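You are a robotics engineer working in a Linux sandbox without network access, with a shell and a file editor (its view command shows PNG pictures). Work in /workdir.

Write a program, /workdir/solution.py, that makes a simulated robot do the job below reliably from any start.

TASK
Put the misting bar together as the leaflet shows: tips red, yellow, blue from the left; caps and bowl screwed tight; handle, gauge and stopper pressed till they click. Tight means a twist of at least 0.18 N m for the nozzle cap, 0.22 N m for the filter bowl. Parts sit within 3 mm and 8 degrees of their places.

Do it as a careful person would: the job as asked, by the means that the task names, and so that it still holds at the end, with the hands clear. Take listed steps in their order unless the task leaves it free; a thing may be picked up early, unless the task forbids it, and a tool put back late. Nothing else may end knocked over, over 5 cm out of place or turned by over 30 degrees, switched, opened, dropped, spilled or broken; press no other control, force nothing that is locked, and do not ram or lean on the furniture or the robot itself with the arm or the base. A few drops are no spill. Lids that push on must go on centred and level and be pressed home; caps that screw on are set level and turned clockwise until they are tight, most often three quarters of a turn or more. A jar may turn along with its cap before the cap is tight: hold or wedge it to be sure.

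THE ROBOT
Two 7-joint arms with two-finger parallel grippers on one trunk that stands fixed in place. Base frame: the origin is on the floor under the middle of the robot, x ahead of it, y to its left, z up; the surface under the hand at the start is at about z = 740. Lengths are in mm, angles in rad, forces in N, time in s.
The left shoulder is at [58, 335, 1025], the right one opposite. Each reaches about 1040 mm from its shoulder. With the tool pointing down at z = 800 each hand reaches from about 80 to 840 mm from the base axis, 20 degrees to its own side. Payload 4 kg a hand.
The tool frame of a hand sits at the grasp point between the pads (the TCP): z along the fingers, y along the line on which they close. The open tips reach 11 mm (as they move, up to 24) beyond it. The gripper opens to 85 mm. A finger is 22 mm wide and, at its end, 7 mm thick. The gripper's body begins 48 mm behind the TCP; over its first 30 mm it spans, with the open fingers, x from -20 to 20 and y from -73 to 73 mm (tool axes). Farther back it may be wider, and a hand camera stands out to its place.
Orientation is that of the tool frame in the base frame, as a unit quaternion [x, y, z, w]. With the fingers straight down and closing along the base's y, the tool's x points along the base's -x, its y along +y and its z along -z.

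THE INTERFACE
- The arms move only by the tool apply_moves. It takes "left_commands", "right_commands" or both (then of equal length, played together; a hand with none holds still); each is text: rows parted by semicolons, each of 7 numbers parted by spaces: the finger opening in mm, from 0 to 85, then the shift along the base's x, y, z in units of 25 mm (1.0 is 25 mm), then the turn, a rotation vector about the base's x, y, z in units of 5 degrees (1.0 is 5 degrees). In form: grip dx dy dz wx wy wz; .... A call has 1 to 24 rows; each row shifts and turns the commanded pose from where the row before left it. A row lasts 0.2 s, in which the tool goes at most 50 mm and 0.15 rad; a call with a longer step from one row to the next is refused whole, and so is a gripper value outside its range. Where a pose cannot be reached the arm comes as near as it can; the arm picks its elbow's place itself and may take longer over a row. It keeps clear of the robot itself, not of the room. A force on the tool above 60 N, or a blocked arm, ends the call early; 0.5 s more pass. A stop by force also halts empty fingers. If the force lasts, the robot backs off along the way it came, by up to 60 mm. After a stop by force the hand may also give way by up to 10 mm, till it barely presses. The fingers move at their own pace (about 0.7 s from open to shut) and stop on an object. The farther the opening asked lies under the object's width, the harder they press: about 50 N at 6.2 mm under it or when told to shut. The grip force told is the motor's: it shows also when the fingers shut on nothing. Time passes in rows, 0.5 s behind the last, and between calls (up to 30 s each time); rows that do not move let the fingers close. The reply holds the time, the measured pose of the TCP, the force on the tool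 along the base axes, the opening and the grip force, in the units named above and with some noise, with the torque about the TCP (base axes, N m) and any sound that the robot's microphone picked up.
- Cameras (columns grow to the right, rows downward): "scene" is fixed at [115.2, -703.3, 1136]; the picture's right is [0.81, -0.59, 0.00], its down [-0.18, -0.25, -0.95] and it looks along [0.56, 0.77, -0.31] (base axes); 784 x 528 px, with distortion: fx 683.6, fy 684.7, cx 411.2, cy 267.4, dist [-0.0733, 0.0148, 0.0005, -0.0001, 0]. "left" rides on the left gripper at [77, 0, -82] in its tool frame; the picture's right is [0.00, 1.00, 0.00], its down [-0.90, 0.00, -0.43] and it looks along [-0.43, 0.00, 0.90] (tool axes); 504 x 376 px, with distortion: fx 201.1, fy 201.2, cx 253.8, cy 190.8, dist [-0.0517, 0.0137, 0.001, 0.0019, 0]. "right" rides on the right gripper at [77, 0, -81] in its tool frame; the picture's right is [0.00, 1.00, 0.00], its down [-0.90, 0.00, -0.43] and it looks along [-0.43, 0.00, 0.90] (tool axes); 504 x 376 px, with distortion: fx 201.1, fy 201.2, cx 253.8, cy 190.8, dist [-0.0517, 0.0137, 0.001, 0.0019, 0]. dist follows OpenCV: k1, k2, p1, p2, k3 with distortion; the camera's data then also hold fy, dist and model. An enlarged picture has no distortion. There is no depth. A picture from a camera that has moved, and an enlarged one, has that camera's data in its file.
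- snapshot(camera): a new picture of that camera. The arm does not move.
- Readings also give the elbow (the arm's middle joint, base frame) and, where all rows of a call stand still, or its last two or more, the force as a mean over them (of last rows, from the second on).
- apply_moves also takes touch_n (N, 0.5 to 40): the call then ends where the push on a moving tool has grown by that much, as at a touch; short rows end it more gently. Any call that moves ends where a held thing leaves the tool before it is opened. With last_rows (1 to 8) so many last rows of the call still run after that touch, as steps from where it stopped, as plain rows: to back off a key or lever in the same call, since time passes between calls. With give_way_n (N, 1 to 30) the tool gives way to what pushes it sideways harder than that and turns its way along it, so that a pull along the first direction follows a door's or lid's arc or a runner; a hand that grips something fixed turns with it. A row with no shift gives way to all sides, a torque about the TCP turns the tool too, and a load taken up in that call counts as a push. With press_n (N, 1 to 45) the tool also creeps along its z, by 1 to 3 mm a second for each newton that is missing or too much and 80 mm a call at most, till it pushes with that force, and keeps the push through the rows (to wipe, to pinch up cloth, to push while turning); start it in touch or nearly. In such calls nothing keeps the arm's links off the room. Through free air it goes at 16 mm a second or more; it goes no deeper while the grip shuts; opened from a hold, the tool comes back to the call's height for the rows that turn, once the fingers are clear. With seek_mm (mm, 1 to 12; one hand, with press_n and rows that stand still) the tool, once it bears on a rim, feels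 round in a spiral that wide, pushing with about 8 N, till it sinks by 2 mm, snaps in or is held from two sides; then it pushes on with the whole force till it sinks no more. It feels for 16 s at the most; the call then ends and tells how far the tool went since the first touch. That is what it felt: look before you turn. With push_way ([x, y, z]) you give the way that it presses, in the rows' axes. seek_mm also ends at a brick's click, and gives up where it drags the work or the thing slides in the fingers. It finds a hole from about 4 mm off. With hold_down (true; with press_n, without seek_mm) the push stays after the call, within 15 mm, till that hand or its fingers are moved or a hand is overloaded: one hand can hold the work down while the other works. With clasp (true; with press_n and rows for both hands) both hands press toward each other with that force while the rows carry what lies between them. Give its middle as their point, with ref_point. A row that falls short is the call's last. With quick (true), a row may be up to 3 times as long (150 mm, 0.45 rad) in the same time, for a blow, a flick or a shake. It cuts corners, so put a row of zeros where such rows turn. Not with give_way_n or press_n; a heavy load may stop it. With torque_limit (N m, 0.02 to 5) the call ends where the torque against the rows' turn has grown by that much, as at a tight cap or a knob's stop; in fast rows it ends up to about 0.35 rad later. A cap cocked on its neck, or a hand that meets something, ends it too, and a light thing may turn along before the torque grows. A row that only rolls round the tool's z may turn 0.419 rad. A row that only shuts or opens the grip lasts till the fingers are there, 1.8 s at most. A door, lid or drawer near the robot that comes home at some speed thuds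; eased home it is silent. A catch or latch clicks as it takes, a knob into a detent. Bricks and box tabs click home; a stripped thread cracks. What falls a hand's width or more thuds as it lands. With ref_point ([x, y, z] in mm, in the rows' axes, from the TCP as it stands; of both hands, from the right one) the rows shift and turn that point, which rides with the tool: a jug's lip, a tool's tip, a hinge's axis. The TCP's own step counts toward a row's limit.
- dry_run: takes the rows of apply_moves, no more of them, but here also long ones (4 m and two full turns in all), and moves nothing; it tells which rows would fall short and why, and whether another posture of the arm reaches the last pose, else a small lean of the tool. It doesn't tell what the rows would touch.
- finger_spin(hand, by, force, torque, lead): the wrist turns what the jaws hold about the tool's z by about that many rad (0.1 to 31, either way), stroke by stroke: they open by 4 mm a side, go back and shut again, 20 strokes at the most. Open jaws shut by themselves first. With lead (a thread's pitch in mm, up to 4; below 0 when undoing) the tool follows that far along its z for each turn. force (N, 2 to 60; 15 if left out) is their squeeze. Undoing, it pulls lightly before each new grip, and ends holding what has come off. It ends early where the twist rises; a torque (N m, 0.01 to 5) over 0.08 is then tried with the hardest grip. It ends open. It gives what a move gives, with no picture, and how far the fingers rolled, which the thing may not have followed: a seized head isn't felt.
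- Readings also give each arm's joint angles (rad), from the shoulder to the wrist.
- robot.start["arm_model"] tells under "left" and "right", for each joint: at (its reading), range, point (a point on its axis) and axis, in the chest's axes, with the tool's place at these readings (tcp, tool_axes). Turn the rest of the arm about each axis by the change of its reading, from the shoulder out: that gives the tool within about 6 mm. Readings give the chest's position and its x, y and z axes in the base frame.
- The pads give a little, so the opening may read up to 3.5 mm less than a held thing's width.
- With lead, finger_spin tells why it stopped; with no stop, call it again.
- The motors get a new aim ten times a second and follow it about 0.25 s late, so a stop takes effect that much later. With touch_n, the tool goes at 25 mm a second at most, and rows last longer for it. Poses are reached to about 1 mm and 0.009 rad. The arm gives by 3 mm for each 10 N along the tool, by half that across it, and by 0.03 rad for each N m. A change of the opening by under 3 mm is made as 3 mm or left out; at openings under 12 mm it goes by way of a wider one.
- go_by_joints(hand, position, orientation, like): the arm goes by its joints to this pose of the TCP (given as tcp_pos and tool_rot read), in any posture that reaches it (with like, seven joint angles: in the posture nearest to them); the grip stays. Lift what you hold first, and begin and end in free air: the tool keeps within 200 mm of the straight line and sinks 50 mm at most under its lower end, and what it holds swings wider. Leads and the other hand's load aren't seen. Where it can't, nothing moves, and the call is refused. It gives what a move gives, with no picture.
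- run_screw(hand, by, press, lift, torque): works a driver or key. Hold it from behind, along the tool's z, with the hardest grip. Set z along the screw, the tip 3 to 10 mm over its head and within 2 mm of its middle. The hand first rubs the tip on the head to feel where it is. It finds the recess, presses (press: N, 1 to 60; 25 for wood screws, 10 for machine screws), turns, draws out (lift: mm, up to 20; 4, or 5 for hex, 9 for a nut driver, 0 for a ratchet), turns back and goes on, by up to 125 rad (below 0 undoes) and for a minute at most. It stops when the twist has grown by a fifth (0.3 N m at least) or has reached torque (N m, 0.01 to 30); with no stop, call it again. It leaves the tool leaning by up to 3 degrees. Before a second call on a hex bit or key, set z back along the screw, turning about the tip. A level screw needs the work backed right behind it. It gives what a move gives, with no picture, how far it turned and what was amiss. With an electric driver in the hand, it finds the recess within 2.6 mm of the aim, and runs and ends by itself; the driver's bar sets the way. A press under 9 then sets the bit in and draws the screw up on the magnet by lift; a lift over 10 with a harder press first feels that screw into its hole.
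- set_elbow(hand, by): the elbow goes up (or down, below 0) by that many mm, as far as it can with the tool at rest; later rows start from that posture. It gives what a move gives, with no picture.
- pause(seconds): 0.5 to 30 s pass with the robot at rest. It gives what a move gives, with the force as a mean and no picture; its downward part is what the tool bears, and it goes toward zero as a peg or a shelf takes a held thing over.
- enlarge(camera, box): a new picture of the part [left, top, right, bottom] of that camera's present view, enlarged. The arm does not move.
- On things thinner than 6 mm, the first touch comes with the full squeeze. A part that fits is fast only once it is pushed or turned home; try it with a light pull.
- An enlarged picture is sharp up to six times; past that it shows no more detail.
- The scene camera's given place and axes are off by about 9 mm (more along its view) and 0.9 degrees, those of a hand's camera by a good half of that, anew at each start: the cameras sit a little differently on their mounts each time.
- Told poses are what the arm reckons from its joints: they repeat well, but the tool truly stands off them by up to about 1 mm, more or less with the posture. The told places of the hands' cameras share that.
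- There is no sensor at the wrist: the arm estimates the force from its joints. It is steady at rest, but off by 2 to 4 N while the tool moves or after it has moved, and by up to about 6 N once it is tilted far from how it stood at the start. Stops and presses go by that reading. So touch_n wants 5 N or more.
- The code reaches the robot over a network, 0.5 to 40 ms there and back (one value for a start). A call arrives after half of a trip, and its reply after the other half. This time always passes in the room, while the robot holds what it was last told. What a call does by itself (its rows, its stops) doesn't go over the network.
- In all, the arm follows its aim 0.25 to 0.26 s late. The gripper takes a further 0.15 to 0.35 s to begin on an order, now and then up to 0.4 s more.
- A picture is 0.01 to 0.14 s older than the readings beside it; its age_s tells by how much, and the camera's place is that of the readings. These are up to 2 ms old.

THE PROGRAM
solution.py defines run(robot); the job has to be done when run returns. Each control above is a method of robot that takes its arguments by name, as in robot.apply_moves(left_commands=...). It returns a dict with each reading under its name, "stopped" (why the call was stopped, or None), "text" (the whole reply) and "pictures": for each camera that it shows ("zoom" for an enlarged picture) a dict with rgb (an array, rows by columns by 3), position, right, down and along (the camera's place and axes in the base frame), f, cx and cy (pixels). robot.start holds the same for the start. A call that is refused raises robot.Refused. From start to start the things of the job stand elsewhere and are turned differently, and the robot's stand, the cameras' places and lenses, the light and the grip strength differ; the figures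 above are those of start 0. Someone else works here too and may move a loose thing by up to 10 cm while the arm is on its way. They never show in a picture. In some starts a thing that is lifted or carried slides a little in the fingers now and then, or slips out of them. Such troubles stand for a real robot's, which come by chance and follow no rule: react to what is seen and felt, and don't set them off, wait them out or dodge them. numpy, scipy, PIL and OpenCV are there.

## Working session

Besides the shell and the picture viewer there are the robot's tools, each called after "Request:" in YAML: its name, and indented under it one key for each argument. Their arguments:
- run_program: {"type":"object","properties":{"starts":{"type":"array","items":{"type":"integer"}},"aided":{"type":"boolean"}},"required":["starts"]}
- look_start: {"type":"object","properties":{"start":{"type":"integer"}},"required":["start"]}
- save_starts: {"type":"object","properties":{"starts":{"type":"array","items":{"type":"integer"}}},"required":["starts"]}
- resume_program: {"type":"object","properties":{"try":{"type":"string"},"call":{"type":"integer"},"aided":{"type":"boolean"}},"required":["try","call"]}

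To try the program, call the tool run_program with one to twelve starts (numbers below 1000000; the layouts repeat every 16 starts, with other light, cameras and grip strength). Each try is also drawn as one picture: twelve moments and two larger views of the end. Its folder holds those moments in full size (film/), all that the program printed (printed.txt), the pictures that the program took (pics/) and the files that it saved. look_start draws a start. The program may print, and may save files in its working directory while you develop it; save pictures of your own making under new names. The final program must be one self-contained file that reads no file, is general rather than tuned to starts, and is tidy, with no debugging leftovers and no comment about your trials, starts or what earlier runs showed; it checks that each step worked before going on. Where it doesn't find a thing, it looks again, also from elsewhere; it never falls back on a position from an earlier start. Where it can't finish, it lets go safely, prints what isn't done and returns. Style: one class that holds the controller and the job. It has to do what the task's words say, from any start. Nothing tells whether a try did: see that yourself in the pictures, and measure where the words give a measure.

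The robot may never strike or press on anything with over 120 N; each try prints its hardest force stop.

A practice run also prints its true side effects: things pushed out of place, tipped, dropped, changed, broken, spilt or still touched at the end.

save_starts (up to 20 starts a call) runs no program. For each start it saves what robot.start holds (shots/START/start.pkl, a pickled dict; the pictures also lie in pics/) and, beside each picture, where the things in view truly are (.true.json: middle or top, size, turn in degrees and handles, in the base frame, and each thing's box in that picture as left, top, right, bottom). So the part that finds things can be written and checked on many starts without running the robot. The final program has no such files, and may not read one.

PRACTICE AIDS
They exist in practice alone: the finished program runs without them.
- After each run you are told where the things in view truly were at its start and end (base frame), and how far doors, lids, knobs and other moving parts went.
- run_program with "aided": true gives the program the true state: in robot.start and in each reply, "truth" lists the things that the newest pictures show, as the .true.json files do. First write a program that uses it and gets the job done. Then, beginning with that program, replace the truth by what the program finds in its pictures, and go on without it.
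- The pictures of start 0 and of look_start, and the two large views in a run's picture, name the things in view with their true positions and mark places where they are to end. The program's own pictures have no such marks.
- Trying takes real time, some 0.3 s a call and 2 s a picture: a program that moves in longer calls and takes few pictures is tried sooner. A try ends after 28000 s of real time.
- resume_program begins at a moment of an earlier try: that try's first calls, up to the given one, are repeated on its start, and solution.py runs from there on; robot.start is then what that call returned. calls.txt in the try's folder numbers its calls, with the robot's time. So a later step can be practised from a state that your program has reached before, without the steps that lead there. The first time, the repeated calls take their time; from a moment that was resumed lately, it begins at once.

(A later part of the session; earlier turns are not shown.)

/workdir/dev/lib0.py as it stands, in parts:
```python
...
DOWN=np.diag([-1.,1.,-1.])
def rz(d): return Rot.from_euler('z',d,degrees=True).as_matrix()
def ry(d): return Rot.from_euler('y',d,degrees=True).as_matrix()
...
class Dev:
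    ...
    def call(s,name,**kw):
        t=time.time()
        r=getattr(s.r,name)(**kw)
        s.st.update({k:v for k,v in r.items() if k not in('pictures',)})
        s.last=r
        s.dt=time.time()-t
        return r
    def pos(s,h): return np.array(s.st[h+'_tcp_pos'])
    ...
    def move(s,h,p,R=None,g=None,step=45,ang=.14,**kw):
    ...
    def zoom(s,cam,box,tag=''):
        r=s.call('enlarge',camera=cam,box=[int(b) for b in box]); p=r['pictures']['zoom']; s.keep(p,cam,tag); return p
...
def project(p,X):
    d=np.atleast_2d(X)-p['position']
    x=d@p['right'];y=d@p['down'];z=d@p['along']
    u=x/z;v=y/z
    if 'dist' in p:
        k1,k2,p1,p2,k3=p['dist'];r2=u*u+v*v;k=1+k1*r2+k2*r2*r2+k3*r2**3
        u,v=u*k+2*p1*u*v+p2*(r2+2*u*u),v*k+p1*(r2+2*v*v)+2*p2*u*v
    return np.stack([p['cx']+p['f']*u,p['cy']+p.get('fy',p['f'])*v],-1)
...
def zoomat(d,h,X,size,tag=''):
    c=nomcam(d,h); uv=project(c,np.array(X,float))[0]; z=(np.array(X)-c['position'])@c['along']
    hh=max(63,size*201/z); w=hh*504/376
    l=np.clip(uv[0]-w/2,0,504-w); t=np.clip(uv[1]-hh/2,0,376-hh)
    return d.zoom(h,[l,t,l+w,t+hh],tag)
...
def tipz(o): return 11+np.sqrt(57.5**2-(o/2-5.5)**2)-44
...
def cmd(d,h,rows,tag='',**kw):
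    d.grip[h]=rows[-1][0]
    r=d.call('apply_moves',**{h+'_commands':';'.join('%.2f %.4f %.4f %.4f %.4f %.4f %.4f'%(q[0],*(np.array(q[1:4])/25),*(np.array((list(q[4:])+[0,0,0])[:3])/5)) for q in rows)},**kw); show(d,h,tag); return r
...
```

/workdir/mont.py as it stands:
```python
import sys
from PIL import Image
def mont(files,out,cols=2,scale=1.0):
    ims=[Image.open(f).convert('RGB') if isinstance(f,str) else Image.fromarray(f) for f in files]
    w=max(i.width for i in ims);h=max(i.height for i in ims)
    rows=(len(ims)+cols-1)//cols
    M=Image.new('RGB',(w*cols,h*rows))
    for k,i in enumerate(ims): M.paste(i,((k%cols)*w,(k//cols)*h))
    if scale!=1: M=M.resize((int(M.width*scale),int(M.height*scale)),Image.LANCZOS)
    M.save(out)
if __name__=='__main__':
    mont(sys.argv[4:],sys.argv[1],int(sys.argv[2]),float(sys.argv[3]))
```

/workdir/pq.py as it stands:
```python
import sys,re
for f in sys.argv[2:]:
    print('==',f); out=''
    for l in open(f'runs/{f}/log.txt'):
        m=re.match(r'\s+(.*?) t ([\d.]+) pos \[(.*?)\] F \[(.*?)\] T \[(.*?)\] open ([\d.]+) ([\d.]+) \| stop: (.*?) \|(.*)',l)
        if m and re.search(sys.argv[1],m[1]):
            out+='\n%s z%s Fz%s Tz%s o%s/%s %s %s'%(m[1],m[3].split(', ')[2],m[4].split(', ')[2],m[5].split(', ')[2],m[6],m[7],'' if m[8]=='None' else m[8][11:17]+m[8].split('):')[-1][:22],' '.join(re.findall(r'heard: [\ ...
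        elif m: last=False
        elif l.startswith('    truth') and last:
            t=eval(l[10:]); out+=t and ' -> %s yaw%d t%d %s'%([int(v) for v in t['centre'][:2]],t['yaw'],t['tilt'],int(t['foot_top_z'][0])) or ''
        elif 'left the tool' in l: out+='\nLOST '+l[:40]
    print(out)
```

View /workdir/v/a.png

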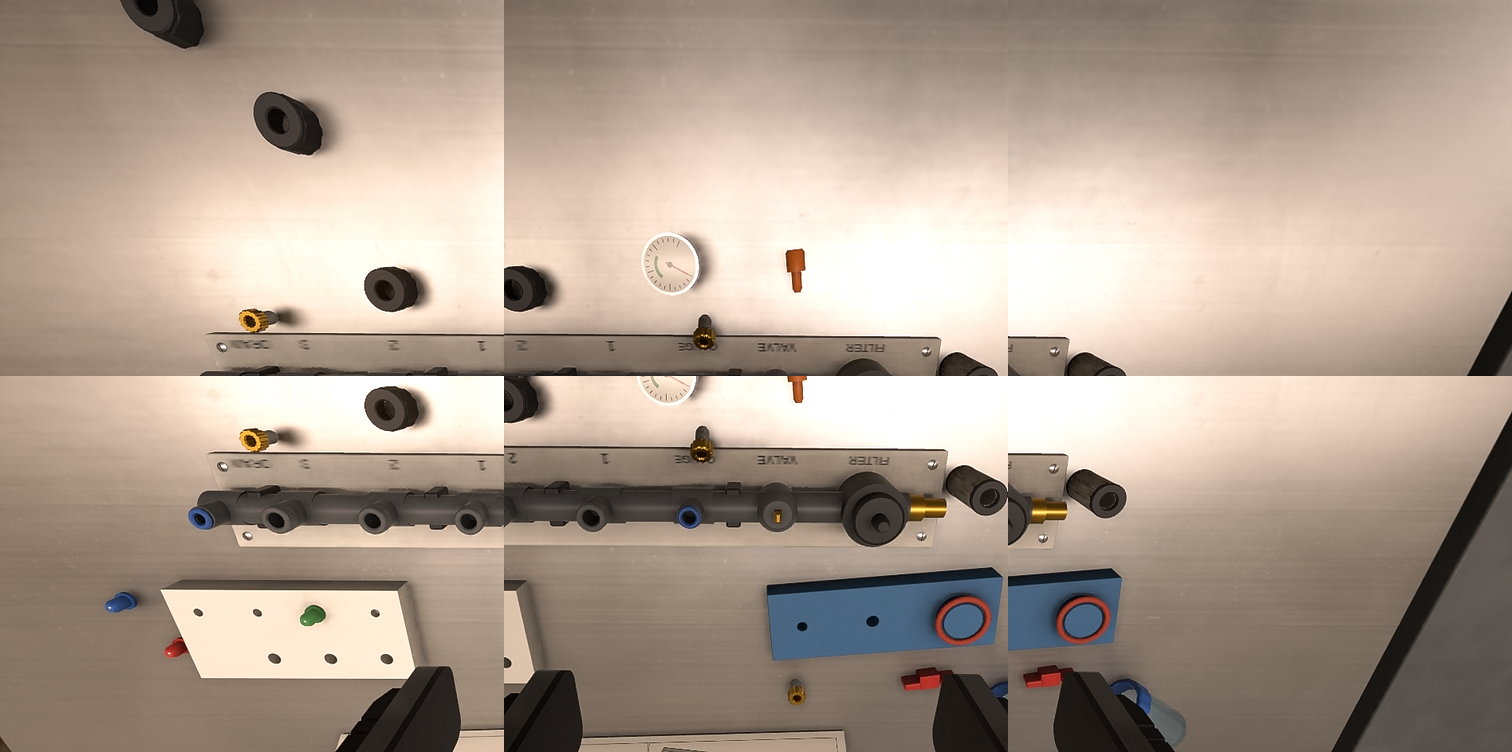

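View /workdir/v/b.png

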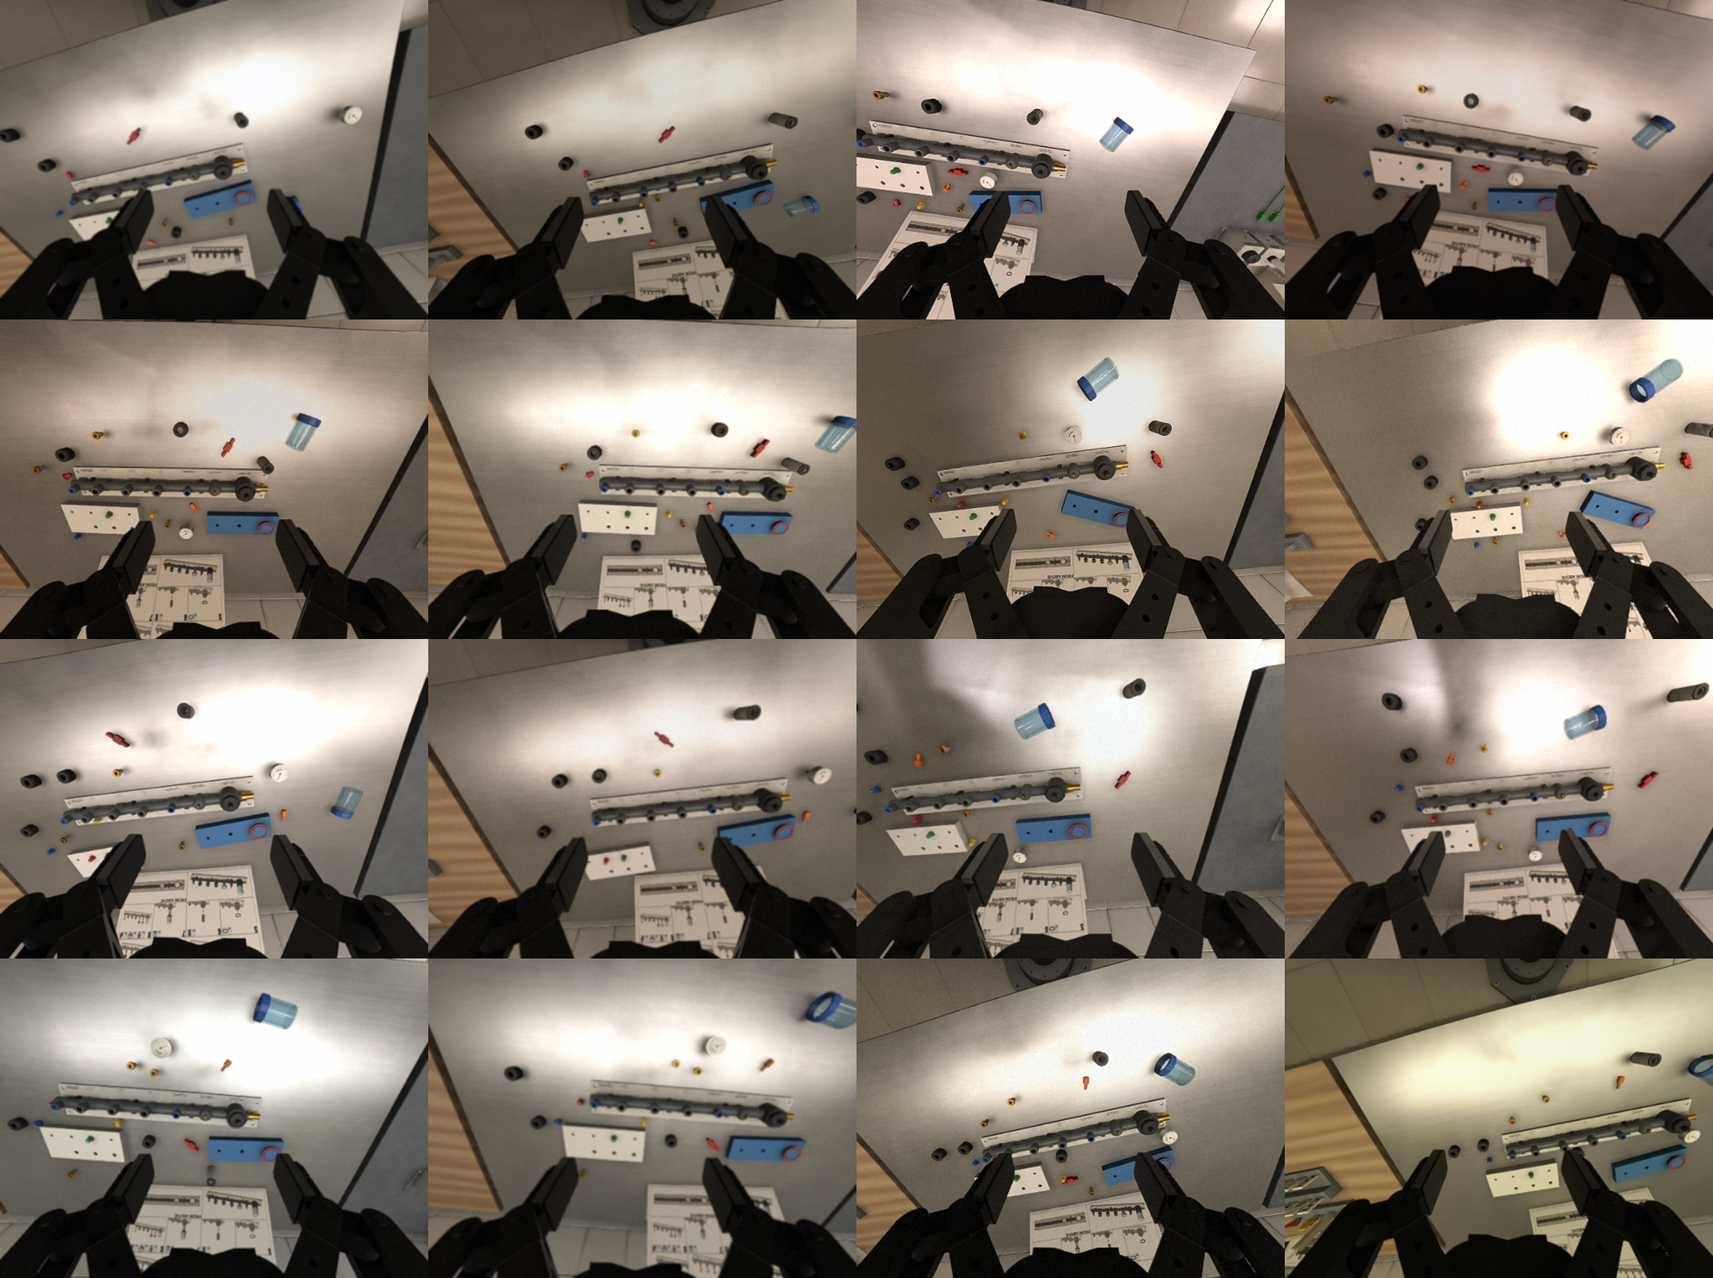

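```bash
cd /workdir; python3 pq.py 'at|close|lift|down|open' 009_start16 009_start32 009_start64 009_start80 009_start96 | cut -c1-110; python3 mont.py v/a.png 5 0.7 runs/009_start64/p00[0-4].png runs/009_start80/p00[0-4].png runs/009_start96/p00[0-4].png
```

```text
== 009_start16

at z786.3 Fz-2.1 Tz-0.12 o62.4/0.0  
close z786.3 Fz-2.2 Tz-0.1 o48.8/12.7   -> [706, 384] yaw-93 t1 774
lift z788.5 Fz-1.1 Tz-0.17 o48.0/8.3 row 1  the held thing left t  -> [706, 384] yaw-93 t1 774
lift z792.5 Fz-1.3 Tz-0.04 o47.2/5.6 row 1  the held thing left t  -> [706, 384] yaw-92 t2 774
lift z798.8 Fz-0.5 Tz-0.18 o44.8/0.0 row 1  the held thing left t  -> [706, 384] yaw-92 t0 774
lift z807.7 Fz-0.1 Tz-0.08 o44.8/0.1   -> [706, 384] yaw-92 t1 773
lift z879.2 Fz-1.8 Tz-0.15 o44.8/0.1  
lift z880.2 Fz0.6 Tz0.03 o44.8/0.0   -> [706, 384] yaw-92 t1 773
down z817.7 Fz-1.6 Tz-0.09 o44.8/0.0 row 10 the force on the tool  -> [706, 384] yaw-92 t1 773
open z817.5 Fz-1.7 Tz-0.11 o60.0/0.0  
== 009_start32

at z787.5 Fz0.8 Tz-0.04 o62.5/0.0  
close z787.7 Fz-0.4 Tz-0.05 o48.8/3.8   -> [706, 384] yaw-93 t1 774
lift z790.2 Fz-1.9 Tz-0.2 o48.1/1.6   -> [706, 384] yaw-93 t1 774
lift z794.4 Fz-2.9 Tz-0.2 o47.7/0.3   -> [706, 384] yaw-93 t1 774
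lift z800.0 Fz-2.5 Tz-0.14 o47.4/0.0   -> [705, 384] yaw-93 t3 772
lift z808.2 Fz-2.5 Tz-0.08 o47.4/0.1   -> [705, 384] yaw-93 t4 771
lift z880.2 Fz-0.6 Tz-0.03 o47.4/0.1  
lift z879.9 Fz-2.1 Tz0.01 o47.4/0.0   -> [705, 384] yaw-93 t4 771
down z817.5 Fz1.6 Tz0.1 o47.4/0.1 row 8  the force on the tool  -> [705, 384] yaw-93 t4 771
open z817.4 Fz0.8 Tz0.12 o60.3/0.1  
== 009_start64

at z790.4 Fz1.3 Tz0.14 o62.4/0.1  
close z790.6 Fz0.4 Tz0.11 o47.6/17.7   -> [706, 384] yaw-93 t2 774
lift z793.0 Fz0.2 Tz0.0 o46.8/44.9 row 1  the held thing left t  -> [706, 384] yaw-93 t2 774
lift z797.2 Fz0.3 Tz0.11 o44.8/0.1   -> [705, 348] yaw-93 t17 763
lift z803.2 Fz-0.8 Tz-0.04 o44.8/0.1   -> [705, 349] yaw-93 t17 763
lift z810.7 Fz-0.4 Tz-0.12 o44.8/0.1   -> [705, 349] yaw-93 t17 763
lift z880.7 Fz0.9 Tz0.09 o44.8/0.1  
lift z879.6 Fz0.5 Tz0.01 o44.8/0.1   -> [705, 349] yaw-93 t17 763
down z817.7 Fz1.3 Tz0.19 o44.8/0.1 row 11 the force on the tool  -> [705, 349] yaw-93 t17 763
open z817.7 Fz0.6 Tz0.18 o59.6/0.0  
== 009_start80

at z786.5 Fz-0.4 Tz0.12 o62.5/0.0  
close z787.2 Fz0.7 Tz0.1 o47.7/8.3   -> [706, 384] yaw-93 t2 774
lift z788.3 Fz0.1 Tz0.05 o46.6/5.4   -> [706, 384] yaw-93 t2 774
lift z793.5 Fz-1.1 Tz0.03 o47.4/17.0 row 1  the held thing left t  -> [706, 384] yaw-93 t0 775
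lift z799.9 Fz-1.4 Tz0.08 o45.1/0.2 row 1  the held thing left t  -> [706, 384] yaw-93 t0 774
lift z807.6 Fz-2.4 Tz0.04 o45.1/0.0   -> [705, 384] yaw-93 t0 774
lift z879.9 Fz-0.4 Tz0.01 o45.1/0.0  
lift z879.6 Fz-0.9 Tz0.05 o45.1/0.1   -> [705, 384] yaw-93 t0 774
down z817.9 Fz1.0 Tz0.06 o45.5/0.0 row 9  the force on the tool  -> [705, 384] yaw-93 t0 774
open z818.1 Fz0.1 Tz0.07 o60.3/0.0  
== 009_start96

at z793.4 Fz2.9 Tz-0.05 o62.3/0.0  
close z793.5 Fz2.8 Tz-0.05 o47.6/1.3   -> [705, 384] yaw-93 t0 774
lift z795.9 Fz2.4 Tz-0.01 o47.6/1.8   -> [705, 384] yaw-93 t0 776
lift z800.0 Fz1.3 Tz-0.14 o47.6/1.5   -> [705, 384] yaw-93 t0 780
lift z805.8 Fz1.9 Tz0.05 o47.6/1.5   -> [705, 384] yaw-93 t0 786
lift z813.2 Fz0.0 Tz-0.07 o47.6/1.3   -> [705, 384] yaw-93 t0 794
lift z880.9 Fz1.4 Tz-0.13 o47.6/1.4  
lift z880.1 Fz0.7 Tz0.01 o47.6/1.4   -> [582, 281] yaw-93 t0 860
down z817.1 Fz2.0 Tz-0.13 o47.6/1.8 row 11 the force on the tool  -> [583, 281] yaw-93 t8 796
open z817.1 Fz1.4 Tz-0.12 o60.9/0.1  
```

View /workdir/v/a.png

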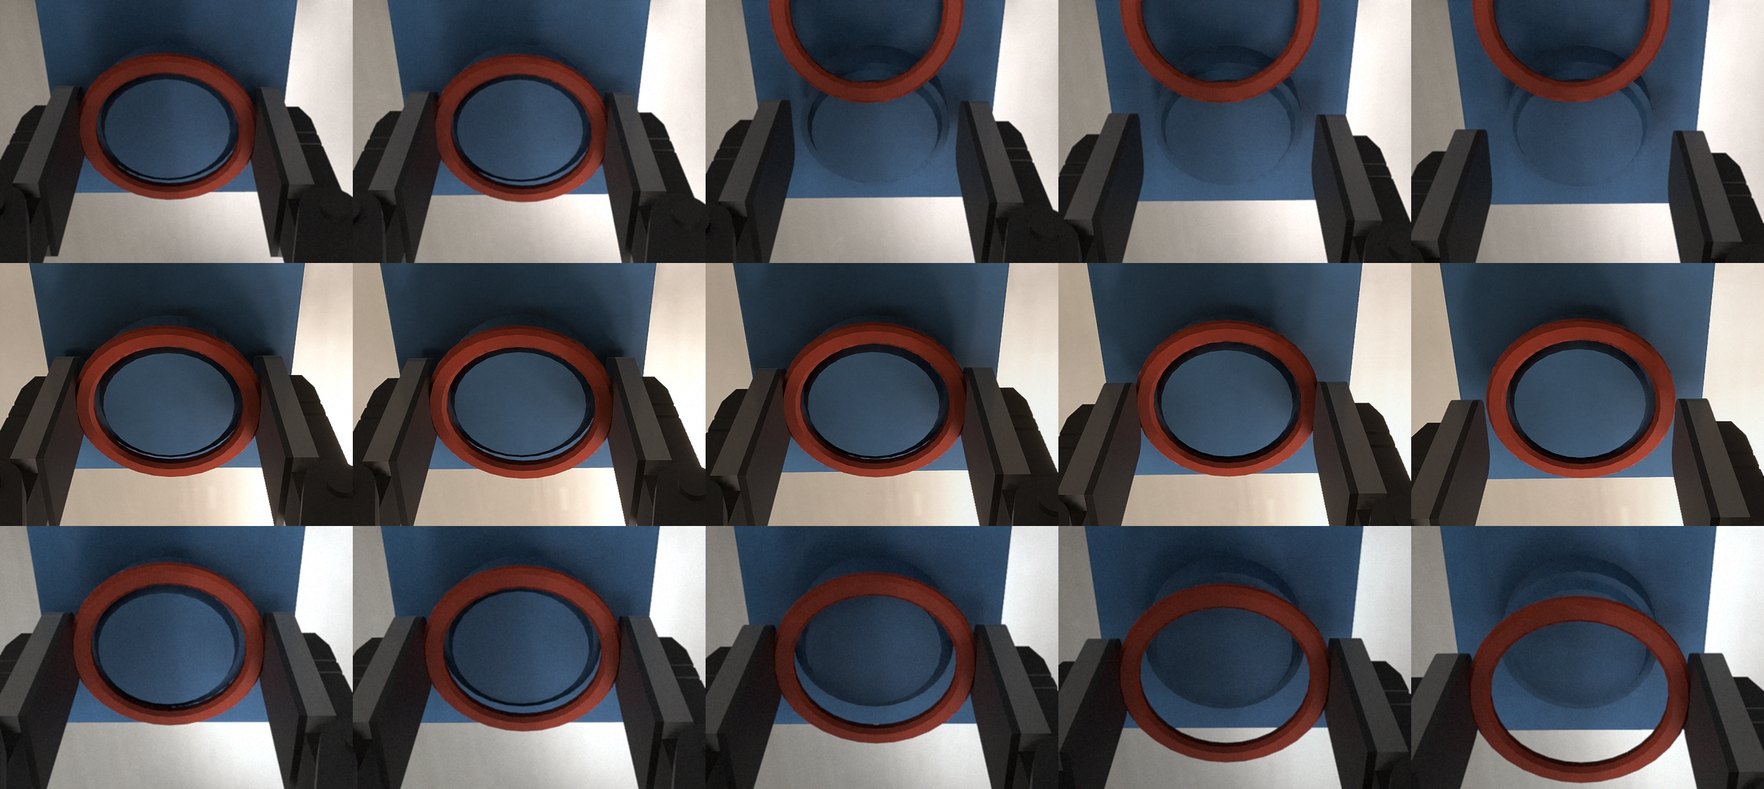

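```bash
cd /workdir; cat > dev/e7.py <<'EOF'
def ring(d,h):
    d.call('snapshot',camera=h); return [t for t in d.last['truth'] if 'ring' in t['name']][0]
def brief(t): return '%d,%d y%d t%d f%d'%(*t['centre'][:2],t['yaw'],t['tilt'],t['foot_top_z'][0])
def oc(d,h): return '%.1f/%.1f'%(d.st[h+'_opening'],d.st[h+'_grip_force'])
def attempt(d,depth,g,dyaw,to=None,wall=False):
    h='left'; t=ring(d,h); xy=np.array(t['centre'][:2],float); foot=t['foot_top_z'][0]
    if t['tilt']>6: print('RES skip',brief(t)); return False
    yaw=(t['yaw']+dyaw-20)%180+20; R=rz(yaw)@DOWN; o=60
    if wall: xy=xy+R[:2,1]*21.9; o=17
    z=foot+4-depth+tipz(5 if wall else 48)
    d.move(h,[*xy,z+35],R,o); t2=ring(d,h)
    if np.hypot(*(np.array(t2['centre'][:2])-t['centre'][:2]))>2: print('RES moved',brief(t2)); d.move(h,[*xy,880],R); return attempt(d,depth,g,dyaw,to,wall)
    d.move(h,[*xy,z+6],R); cmd(d,h,[(o,0,0,(z-d.pos(h)[2])/2)]*2+[(o,0,0,0)]); z0=d.pos(h)[2]-z; cmd(d,h,[(g,0,0,0)],'close'); a=oc(d,h)
    cmd(d,h,[(g,0,0,4)]*3); b=oc(d,h); t1=ring(d,h); cmd(d,h,[(g,0,0,20)]*2); cmd(d,h,[(g,40,0,0)]*2+[(g,-40,0,0)]*2); t2=ring(d,h); c=oc(d,h)
    zoomat(d,h,d.pos(h)-[0,0,15],80)
    print('RES depth',depth,'g',g,'dyaw',dyaw,'wall' if wall else '','z0 %.1f'%z0,brief(t),'|',a,'|',b,brief(t1),'|',c,brief(t2),'OK' if t2['foot_top_z'][0]>foot+40 else 'FAIL')
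    if t2['foot_top_z'][0]>foot+40:
        if to is not None: d.move(h,[*to[:2],860],R); xy=to[:2]; z=z-foot+to[2]
        d.move(h,[*xy,z+12],R); d.move(h,[*xy,z+1],R,step=4)
    cmd(d,h,[(o,0,0,0)]); d.move(h,[*xy,860],R); return True
def run(robot):
    sys.stdout=open('log.txt','w',buffering=1); s=int(os.getcwd().split('start')[-1]); d=Dev(robot); k=s//16-10
    d.move('left',[706,384,880],rz(87)@DOWN,60)
    T=(620,450,740)
    P=[[(6,47.5,0),(6,47,0),(6,46,0),(6,45,0),(6,44,0),(6,42,0)],
       [(6,47.3,0),(8,47.3,0),(10,47.3,0),(12,47.3,0),(4,47.3,0),(3,47.3,0)],
       [(6,48.3,13),(6,47.3,13),(6,47.3,6),(6,47.3,-6),(6,47.3,90),(6,46,13)],
       [(4,47,0),(4,46,0),(4,45,0),(4,44,0),(4,42,0),(4,0,0)],
       [(6,47.3,0,T),(3,47.3,0),(3.5,47,0),(3,46,0),(3,44,0),(3,47.3,13)],
       [(6,47.3,0,T),(3,0,0,None,True),(3,3,0,None,True),(3.5,0,13,None,True),(3,47.3,0),(3,45,0)]]
    for p in P[k%6]: attempt(d,*p)
EOF
cat dev/lib0.py dev/e7.py > solution.py
```

```text
(no output)
```

Request:
run_program:
  starts: [160,176,192,208,224,240]
  aided: true

```text
start 160: the program ran to its end; ended at 36 s after 46 calls; force stops 0; side effects: none; picture: runs/010_start160/film.png
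truly, at the start (base frame, mm): nozzle strainer middle [543.0, -130.0, 754.0], turned -3.0 degrees; nozzle strainer middle [856.0, -126.0, 754.0], turned 141.0 degrees; nozzle strainer middle [383.0, -138.0, 754.0], turned -40.0 degrees; red spray tip middle [645.0, -151.0, 752.0], turned -160.0 degrees; yellow spray tip middle [615.0, 6.0, 764.0], turned -42.0 degrees; blue spray tip middle [611.0, -242.0, 752.0], turned -110.0 degrees; sealing ring middle [706.0, 384.0, 776.0], turned -93.0 degrees; filter cartridge middle [441.0, 227.0, 769.0], turned 106.0 degrees; nozzle cap middle [434.0, -225.0, 752.0], turned 179.0 degrees; nozzle cap middle [667.0, -343.0, 752.0], turned -79.0 degrees; nozzle cap middle [485.0, 52.0, 752.0], turned -56.0 degrees; filter bowl middle [499.0, 581.0, 764.0], turned 80.0 degrees; valve handle middle [786.0, 223.0, 749.0], turned -148.0 degrees; pressure gauge middle [493.0, 350.0, 761.0], turned -75.0 degrees; drain stopper middle [495.0, 272.0, 747.0], turned -161.0 degrees; gauge holder middle [703.0, 316.0, 758.0], turned -93.0 degrees
truly, at the end (base frame, mm): nozzle strainer middle [543.0, -130.0, 754.0], turned -3.0 degrees; nozzle strainer middle [856.0, -126.0, 754.0], turned 141.0 degrees; nozzle strainer middle [383.0, -138.0, 754.0], turned -40.0 degrees; red spray tip middle [645.0, -151.0, 752.0], turned -160.0 degrees; yellow spray tip middle [615.0, 6.0, 764.0], turned -42.0 degrees; blue spray tip middle [611.0, -242.0, 752.0], turned -110.0 degrees; sealing ring middle [701.0, 384.0, 774.0], turned -94.0 degrees; filter cartridge middle [441.0, 227.0, 769.0], turned 106.0 degrees; nozzle cap middle [434.0, -225.0, 752.0], turned 179.0 degrees; nozzle cap middle [667.0, -343.0, 752.0], turned -79.0 degrees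; nozzle cap middle [485.0, 52.0, 752.0], turned -56.0 degrees; filter bowl middle [499.0, 581.0, 764.0], turned 80.0 degrees; valve handle middle [786.0, 223.0, 749.0], turned -148.0 degrees; pressure gauge middle [493.0, 350.0, 761.0], turned -75.0 degrees; drain stopper middle [495.0, 272.0, 747.0], turned -161.0 degrees; gauge holder middle [703.0, 316.0, 758.0], turned -93.0 degrees

start 176: the program ran to its end; ended at 32 s after 35 calls; force stops 0; side effects: none; picture: runs/010_start176/film.png
truly, at the start (base frame, mm): nozzle strainer middle [543.0, -130.0, 754.0], turned -3.0 degrees; nozzle strainer middle [856.0, -126.0, 754.0], turned 141.0 degrees; nozzle strainer middle [383.0, -138.0, 754.0], turned -40.0 degrees; red spray tip middle [645.0, -151.0, 752.0], turned -160.0 degrees; yellow spray tip middle [615.0, 6.0, 764.0], turned -42.0 degrees; blue spray tip middle [611.0, -242.0, 752.0], turned -110.0 degrees; sealing ring middle [706.0, 384.0, 776.0], turned -93.0 degrees; filter cartridge middle [441.0, 227.0, 769.0], turned 106.0 degrees; nozzle cap middle [434.0, -225.0, 752.0], turned 179.0 degrees; nozzle cap middle [667.0, -343.0, 752.0], turned -79.0 degrees; nozzle cap middle [485.0, 52.0, 752.0], turned -56.0 degrees; filter bowl middle [499.0, 581.0, 764.0], turned 80.0 degrees; valve handle middle [786.0, 223.0, 749.0], turned -148.0 degrees; pressure gauge middle [493.0, 350.0, 761.0], turned -75.0 degrees; drain stopper middle [495.0, 272.0, 747.0], turned -161.0 degrees; green spray tip middle [699.0, -103.0, 770.0], turned -88.0 degrees
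truly, at the end (base frame, mm): nozzle strainer middle [543.0, -130.0, 754.0], turned -3.0 degrees; nozzle strainer middle [856.0, -126.0, 754.0], turned 141.0 degrees; nozzle strainer middle [383.0, -138.0, 754.0], turned -40.0 degrees; red spray tip middle [645.0, -151.0, 752.0], turned -160.0 degrees; yellow spray tip middle [615.0, 6.0, 764.0], turned -42.0 degrees; blue spray tip middle [611.0, -242.0, 752.0], turned -110.0 degrees; sealing ring middle [703.0, 383.0, 775.0], turned -92.0 degrees; filter cartridge middle [441.0, 227.0, 769.0], turned 106.0 degrees; nozzle cap middle [434.0, -225.0, 752.0], turned 179.0 degrees; nozzle cap middle [667.0, -343.0, 752.0], turned -79.0 degrees; nozzle cap middle [485.0, 52.0, 752.0], turned -56.0 degrees; filter bowl middle [499.0, 581.0, 764.0], turned 80.0 degrees; valve handle middle [786.0, 223.0, 749.0], turned -148.0 degrees; pressure gauge middle [493.0, 350.0, 761.0], turned -75.0 degrees; drain stopper middle [495.0, 272.0, 747.0], turned -161.0 degrees; gauge holder middle [703.0, 316.0, 758.0], turned -93.0 degrees

start 192: the program ran to its end; ended at 36 s after 46 calls; force stops 0; side effects: none; picture: runs/010_start192/film.png
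truly, at the start (base frame, mm): nozzle strainer middle [543.0, -130.0, 754.0], turned -3.0 degrees; nozzle strainer middle [856.0, -126.0, 754.0], turned 141.0 degrees; nozzle strainer middle [383.0, -138.0, 754.0], turned -40.0 degrees; red spray tip middle [645.0, -151.0, 752.0], turned -160.0 degrees; yellow spray tip middle [615.0, 6.0, 764.0], turned -42.0 degrees; blue spray tip middle [611.0, -242.0, 752.0], turned -110.0 degrees; sealing ring middle [706.0, 384.0, 776.0], turned -93.0 degrees; filter cartridge middle [441.0, 227.0, 769.0], turned 106.0 degrees; nozzle cap middle [434.0, -225.0, 752.0], turned 179.0 degrees; nozzle cap middle [667.0, -343.0, 752.0], turned -79.0 degrees; nozzle cap middle [485.0, 52.0, 752.0], turned -56.0 degrees; filter bowl middle [499.0, 581.0, 764.0], turned 80.0 degrees; valve handle middle [786.0, 223.0, 749.0], turned -148.0 degrees; pressure gauge middle [493.0, 350.0, 761.0], turned -75.0 degrees; drain stopper middle [495.0, 272.0, 747.0], turned -161.0 degrees; green spray tip middle [699.0, -103.0, 770.0], turned -88.0 degrees
truly, at the end (base frame, mm): nozzle strainer middle [543.0, -130.0, 754.0], turned -3.0 degrees; nozzle strainer middle [856.0, -126.0, 754.0], turned 141.0 degrees; nozzle strainer middle [383.0, -138.0, 754.0], turned -40.0 degrees; red spray tip middle [645.0, -151.0, 752.0], turned -160.0 degrees; blue spray tip middle [611.0, -242.0, 752.0], turned -110.0 degrees; sealing ring middle [703.0, 386.0, 774.0], turned -104.0 degrees; filter cartridge middle [441.0, 227.0, 769.0], turned 106.0 degrees; nozzle cap middle [434.0, -225.0, 752.0], turned 179.0 degrees; nozzle cap middle [667.0, -343.0, 752.0], turned -79.0 degrees; nozzle cap middle [485.0, 52.0, 752.0], turned -56.0 degrees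; filter bowl middle [499.0, 581.0, 764.0], turned 80.0 degrees; valve handle middle [786.0, 223.0, 749.0], turned -148.0 degrees; pressure gauge middle [493.0, 350.0, 761.0], turned -75.0 degrees; drain stopper middle [495.0, 272.0, 747.0], turned -161.0 degrees; gauge holder middle [704.0, 315.0, 758.0], turned -93.0 degrees; leaflet middle [932.0, 126.0, 873.0], turned -87.0 degrees

start 208: the program ran to its end; ended at 64 s after 72 calls; force stops 0; side effects: none; picture: runs/010_start208/film.png
truly, at the start (base frame, mm): nozzle strainer middle [543.0, -130.0, 754.0], turned -3.0 degrees; nozzle strainer middle [856.0, -126.0, 754.0], turned 141.0 degrees; nozzle strainer middle [383.0, -138.0, 754.0], turned -40.0 degrees; red spray tip middle [645.0, -151.0, 752.0], turned -160.0 degrees; yellow spray tip middle [615.0, 6.0, 764.0], turned -42.0 degrees; blue spray tip middle [611.0, -242.0, 752.0], turned -110.0 degrees; sealing ring middle [706.0, 384.0, 776.0], turned -93.0 degrees; filter cartridge middle [441.0, 227.0, 769.0], turned 106.0 degrees; nozzle cap middle [434.0, -225.0, 752.0], turned 179.0 degrees; nozzle cap middle [667.0, -343.0, 752.0], turned -79.0 degrees; nozzle cap middle [485.0, 52.0, 752.0], turned -56.0 degrees; filter bowl middle [499.0, 581.0, 764.0], turned 80.0 degrees; valve handle middle [786.0, 223.0, 749.0], turned -148.0 degrees; pressure gauge middle [493.0, 350.0, 761.0], turned -75.0 degrees; drain stopper middle [495.0, 272.0, 747.0], turned -161.0 degrees; gauge holder middle [703.0, 316.0, 758.0], turned -93.0 degrees
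truly, at the end (base frame, mm): nozzle strainer middle [543.0, -130.0, 754.0], turned -3.0 degrees; nozzle strainer middle [856.0, -126.0, 754.0], turned 141.0 degrees; nozzle strainer middle [383.0, -138.0, 754.0], turned -40.0 degrees; red spray tip middle [645.0, -151.0, 752.0], turned -160.0 degrees; yellow spray tip middle [615.0, 6.0, 764.0], turned -42.0 degrees; blue spray tip middle [611.0, -242.0, 752.0], turned -110.0 degrees; sealing ring middle [701.0, 380.0, 774.0], turned -96.0 degrees; filter cartridge middle [441.0, 227.0, 769.0], turned 106.0 degrees; nozzle cap middle [434.0, -225.0, 752.0], turned 179.0 degrees; nozzle cap middle [667.0, -343.0, 752.0], turned -79.0 degrees; nozzle cap middle [485.0, 52.0, 752.0], turned -56.0 degrees; filter bowl middle [499.0, 581.0, 764.0], turned 80.0 degrees; valve handle middle [786.0, 223.0, 749.0], turned -148.0 degrees; pressure gauge middle [493.0, 350.0, 761.0], turned -75.0 degrees; drain stopper middle [495.0, 272.0, 747.0], turned -161.0 degrees; gauge holder middle [703.0, 316.0, 758.0], turned -93.0 degrees

start 224: the program ran to its end; ended at 25 s after 33 calls; force stops 0; side effects: none; picture: runs/010_start224/film.png
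truly, at the start (base frame, mm): nozzle strainer middle [543.0, -130.0, 754.0], turned -3.0 degrees; nozzle strainer middle [856.0, -126.0, 754.0], turned 141.0 degrees; nozzle strainer middle [383.0, -138.0, 754.0], turned -40.0 degrees; red spray tip middle [645.0, -151.0, 752.0], turned -160.0 degrees; yellow spray tip middle [615.0, 6.0, 764.0], turned -42.0 degrees; blue spray tip middle [611.0, -242.0, 752.0], turned -110.0 degrees; sealing ring middle [706.0, 384.0, 776.0], turned -93.0 degrees; filter cartridge middle [441.0, 227.0, 769.0], turned 106.0 degrees; nozzle cap middle [434.0, -225.0, 752.0], turned 179.0 degrees; nozzle cap middle [667.0, -343.0, 752.0], turned -79.0 degrees; nozzle cap middle [485.0, 52.0, 752.0], turned -56.0 degrees; filter bowl middle [499.0, 581.0, 764.0], turned 80.0 degrees; valve handle middle [786.0, 223.0, 749.0], turned -148.0 degrees; pressure gauge middle [493.0, 350.0, 761.0], turned -75.0 degrees; drain stopper middle [495.0, 272.0, 747.0], turned -161.0 degrees; green spray tip middle [699.0, -103.0, 770.0], turned -88.0 degrees
truly, at the end (base frame, mm): nozzle strainer middle [543.0, -130.0, 754.0], turned -3.0 degrees; nozzle strainer middle [856.0, -126.0, 754.0], turned 141.0 degrees; nozzle strainer middle [383.0, -138.0, 754.0], turned -40.0 degrees; red spray tip middle [645.0, -151.0, 752.0], turned -160.0 degrees; blue spray tip middle [611.0, -242.0, 752.0], turned -110.0 degrees; sealing ring middle [703.0, 383.0, 775.0], turned -94.0 degrees; filter cartridge middle [441.0, 227.0, 769.0], turned 106.0 degrees; nozzle cap middle [434.0, -225.0, 752.0], turned 179.0 degrees; nozzle cap middle [667.0, -343.0, 752.0], turned -79.0 degrees; nozzle cap middle [485.0, 52.0, 752.0], turned -56.0 degrees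; filter bowl middle [499.0, 581.0, 764.0], turned 80.0 degrees; valve handle middle [786.0, 223.0, 749.0], turned -148.0 degrees; pressure gauge middle [493.0, 350.0, 761.0], turned -75.0 degrees; drain stopper middle [495.0, 272.0, 747.0], turned -161.0 degrees; gauge holder middle [703.0, 316.0, 758.0], turned -93.0 degrees; leaflet middle [932.0, 126.0, 873.0], turned -87.0 degrees

start 240: the program ran to its end; ended at 72 s after 92 calls; force stops 0; side effects: none; picture: runs/010_start240/film.png
truly, at the start (base frame, mm): nozzle strainer middle [543.0, -130.0, 754.0], turned -3.0 degrees; nozzle strainer middle [856.0, -126.0, 754.0], turned 141.0 degrees; nozzle strainer middle [383.0, -138.0, 754.0], turned -40.0 degrees; red spray tip middle [645.0, -151.0, 752.0], turned -160.0 degrees; yellow spray tip middle [615.0, 6.0, 764.0], turned -42.0 degrees; blue spray tip middle [611.0, -242.0, 752.0], turned -110.0 degrees; sealing ring middle [706.0, 384.0, 776.0], turned -93.0 degrees; filter cartridge middle [441.0, 227.0, 769.0], turned 106.0 degrees; nozzle cap middle [434.0, -225.0, 752.0], turned 179.0 degrees; nozzle cap middle [667.0, -343.0, 752.0], turned -79.0 degrees; nozzle cap middle [485.0, 52.0, 752.0], turned -56.0 degrees; filter bowl middle [499.0, 581.0, 764.0], turned 80.0 degrees; valve handle middle [786.0, 223.0, 749.0], turned -148.0 degrees; pressure gauge middle [493.0, 350.0, 761.0], turned -75.0 degrees; drain stopper middle [495.0, 272.0, 747.0], turned -161.0 degrees; green spray tip middle [699.0, -103.0, 770.0], turned -88.0 degrees
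truly, at the end (base frame, mm): nozzle strainer middle [543.0, -130.0, 754.0], turned -3.0 degrees; nozzle strainer middle [856.0, -126.0, 754.0], turned 141.0 degrees; nozzle strainer middle [383.0, -138.0, 754.0], turned -40.0 degrees; red spray tip middle [645.0, -151.0, 752.0], turned -160.0 degrees; yellow spray tip middle [615.0, 6.0, 764.0], turned -42.0 degrees; blue spray tip middle [611.0, -242.0, 752.0], turned -110.0 degrees; sealing ring middle [615.0, 449.0, 742.0], turned -92.0 degrees; filter cartridge middle [441.0, 227.0, 769.0], turned 106.0 degrees; nozzle cap middle [434.0, -225.0, 752.0], turned 179.0 degrees; nozzle cap middle [667.0, -343.0, 752.0], turned -79.0 degrees; nozzle cap middle [485.0, 52.0, 752.0], turned -56.0 degrees; filter bowl middle [499.0, 581.0, 764.0], turned 80.0 degrees; valve handle middle [786.0, 223.0, 749.0], turned -148.0 degrees; pressure gauge middle [493.0, 350.0, 761.0], turned -75.0 degrees; drain stopper middle [495.0, 272.0, 747.0], turned -161.0 degrees; gauge holder middle [703.0, 316.0, 758.0], turned -93.0 degrees
```

```bash
cd /workdir; for s in 160 176 192 208 224 240; do echo == $s; grep RES runs/010_start$s/log.txt | cut -c5-; done
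```

```text
== 160
depth 6 g 47.5 dyaw 0  z0 0.2 706,384 y-93 t0 f774 | 47.6/1.0 | 47.2/0.1 705,384 y-93 t1 f773 | 47.2/0.0 705,384 y-93 t2 f773 FAIL
depth 6 g 47 dyaw 0  z0 0.6 705,384 y-93 t2 f773 | 47.6/1.7 | 47.2/0.1 704,384 y-93 t4 f771 | 47.2/0.0 704,384 y-93 t4 f771 FAIL
depth 6 g 46 dyaw 0  z0 0.6 704,384 y-93 t4 f771 | 47.6/4.8 | 46.3/0.1 702,384 y-93 t23 f764 | 46.3/0.0 701,384 y-94 t22 f764 FAIL
skip 701,384 y-94 t22 f764
skip 701,384 y-94 t22 f764
skip 701,384 y-94 t22 f764
== 176
depth 6 g 47.3 dyaw 0  z0 -0.3 706,384 y-93 t0 f774 | 47.6/1.4 | 47.6/0.5 706,384 y-93 t1 f785 | 47.3/0.0 705,384 y-94 t4 f771 FAIL
depth 8 g 47.3 dyaw 0  z0 -0.4 705,384 y-94 t4 f771 | 47.6/0.1 | 47.6/0.6 705,384 y-94 t5 f784 | 47.6/0.8 706,385 y-94 t5 f824 OK
skip 703,383 y-92 t24 f762
skip 703,383 y-92 t24 f762
skip 703,383 y-92 t24 f762
skip 703,383 y-92 t24 f762
== 192
depth 6 g 48.3 dyaw 13  z0 -1.8 706,384 y-93 t0 f774 | 48.7/1.8 | 48.7/1.3 707,384 y-92 t2 f784 | 48.4/0.0 706,384 y-95 t2 f773 FAIL
depth 6 g 47.3 dyaw 13  z0 -0.2 706,384 y-95 t2 f773 | 48.7/4.4 | 47.3/0.0 705,384 y-94 t4 f771 | 47.3/0.0 705,385 y-94 t4 f771 FAIL
depth 6 g 47.3 dyaw 6  z0 -0.3 705,385 y-94 t4 f771 | 48.4/1.8 | 47.3/0.0 704,385 y-99 t23 f761 | 47.3/0.0 703,386 y-104 t21 f761 FAIL
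skip 703,386 y-104 t21 f761
skip 703,386 y-104 t21 f761
skip 703,386 y-104 t21 f761
== 208
depth 4 g 47 dyaw 0  z0 0.2 706,384 y-93 t0 f774 | 47.5/1.6 | 47.2/0.0 705,384 y-92 t2 f773 | 47.2/0.1 705,384 y-92 t2 f773 FAIL
depth 4 g 46 dyaw 0  z0 -0.6 705,384 y-92 t2 f773 | 47.5/5.8 | 46.5/0.1 706,383 y-92 t1 f773 | 46.5/0.1 706,383 y-92 t2 f773 FAIL
depth 4 g 45 dyaw 0  z0 -0.6 706,383 y-92 t2 f773 | 47.5/13.8 | 44.6/0.1 706,382 y-92 t1 f774 | 44.6/0.0 706,381 y-90 t4 f771 FAIL
depth 4 g 44 dyaw 0  z0 -1.1 706,381 y-90 t4 f771 | 47.5/19.0 | 43.2/0.0 705,381 y-90 t5 f772 | 43.2/0.0 705,382 y-90 t5 f771 FAIL
depth 4 g 42 dyaw 0  z0 -0.7 705,382 y-90 t5 f771 | 47.9/27.8 | 40.9/0.0 703,382 y-89 t20 f762 | 40.9/0.1 701,380 y-96 t20 f760 FAIL
skip 701,380 y-96 t20 f760
== 224
depth 6 g 47.3 dyaw 0  z0 0.8 706,384 y-93 t0 f774 | 47.5/1.1 | 47.2/0.0 705,384 y-93 t2 f773 | 47.2/0.0 705,384 y-93 t2 f773 FAIL
depth 3 g 47.3 dyaw 0  z0 -0.2 705,384 y-93 t2 f773 | 47.5/1.2 | 47.5/1.2 705,383 y-93 t2 f785 | 47.2/0.1 703,383 y-94 t11 f768 FAIL
skip 703,383 y-94 t11 f768
skip 703,383 y-94 t11 f768
skip 703,383 y-94 t11 f768
skip 703,383 y-94 t11 f768
== 240
depth 6 g 47.3 dyaw 0  z0 0.9 706,384 y-93 t0 f774 | 47.5/1.5 | 47.5/1.6 706,384 y-93 t1 f785 | 47.5/0.8 706,384 y-93 t0 f825 OK
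depth 3 g 0 dyaw 0 wall z0 -1.0 620,449 y-93 t0 f740 | 7.2/39.0 | 7.2/38.5 619,448 y-93 t0 f752 | 7.2/39.4 619,449 y-93 t0 f792 OK
depth 3 g 3 dyaw 0 wall z0 0.2 618,449 y-93 t0 f740 | 2.9/0.0 | 2.9/0.0 617,450 y-93 t0 f740 | 2.9/0.1 617,450 y-93 t0 f740 FAIL
depth 3.5 g 0 dyaw 13 wall z0 -0.3 617,450 y-93 t0 f740 | 7.9/38.5 | 7.9/38.7 615,449 y-93 t0 f752 | 7.9/38.7 615,450 y-93 t0 f793 OK
depth 3 g 47.3 dyaw 0  z0 -1.4 616,450 y-92 t0 f740 | 47.5/0.5 | 47.2/0.1 616,450 y-92 t0 f740 | 47.2/0.0 616,450 y-92 t0 f740 FAIL
depth 3 g 45 dyaw 0  z0 -0.6 616,450 y-92 t0 f740 | 45.6/0.1 | 45.1/0.0 615,449 y-92 t0 f740 | 45.1/0.1 615,449 y-92 t0 f740 FAIL
```

```bash
cd /workdir; cat > dev/e8.py <<'EOF'
def brief(t): return '%d,%d y%d t%d f%d'%(*t['centre'][:2],t['yaw'],t['tilt'],t['foot_top_z'][0])
def see(d,tag,X=None):
    h='left'; X=d.pos(h)-[0,0,15] if X is None else X; a='%.1f/%.1f z%.1f F%s'%(d.st[h+'_opening'],d.st[h+'_grip_force'],d.pos(h)[2],d.st[h+'_contact_force'])
    uv=project(d.r.start['pictures']['scene'],np.array(X,float))[0]+d.off; d.zoom('scene',[uv[0]-50,uv[1]-36,uv[0]+50,uv[1]+32])
    zoomat(d,h,X,80); t=[t for t in d.last['truth'] if 'ring' in t['name']]
    print('RES',d.n-2,tag,a,brief(t[0]) if t else None)
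def run(robot):
    sys.stdout=open('log.txt','w',buffering=1); s=int(os.getcwd().split('start')[-1]); d=Dev(robot); k=s//16-16; h='left'; d.off=0
    R=rz(87)@DOWN; xy=np.array([706.7,384]); d.move('right',[400,-450,1100]); d.move(h,[*xy,880],R,60)
    def down(z,o): d.move(h,[*xy,z+6],R,o); d.move(h,[*xy,z+3],R); cmd(d,h,[(o,0,0,z-d.pos(h)[2])]+[(o,0,0,0)]*2)
    def creep(g,steps):
        for q in steps: cmd(d,h,[(g,0,0,q/2)]*2+[(g,0,0,0)]); see(d,'up %g'%q)
    if k in (0,1):
        g=(45,0)[k]; down(778-7+tipz(48),60); see(d,'at'); cmd(d,h,[(g,0,0,0)]); see(d,'shut'); d.call('pause',seconds=3); see(d,'rest'); creep(g,[.6,.6,1,1,2,2,4,10])
    if k==2:
        down(778-9+tipz(48),60); cmd(d,h,[(47.2,0,0,0)]); see(d,'shut'); creep(47.2,[1,2,3]); cmd(d,h,[(44,0,0,0)]); see(d,'hard'); d.call('pause',seconds=3); see(d,'rest'); creep(44,[1,2,4,10,20])
    if k in (3,4):
        roll=(0,20)[k-3]; u=np.array([1.,0,0]); R=ry(roll)@R; tipp=np.r_[xy+u[:2]*20,782]; T=tipp-R[:,2]*tipz(16)
        d.move(h,T+[0,0,30],R,16); d.move(h,T,R); cmd(d,h,[(16,0,0,-1)]*12,touch_n=5); cmd(d,h,[(16,0,0,0)]*3); see(d,'at',tipp); cmd(d,h,[(0,0,0,0)]); see(d,'shut',tipp); creep(0,[1,2,4,10,20])
    if k==5:
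        R=rz(177)@DOWN; d.move(h,[*xy,880],R); g=45; down(778-7+tipz(48),60); see(d,'at'); cmd(d,h,[(g,0,0,0)]); see(d,'shut'); d.call('pause',seconds=3); see(d,'rest'); creep(g,[.6,.6,1,1,2,2,4,10])
EOF
cat dev/lib0.py dev/e8.py > solution.py
```

```text
(no output)
```

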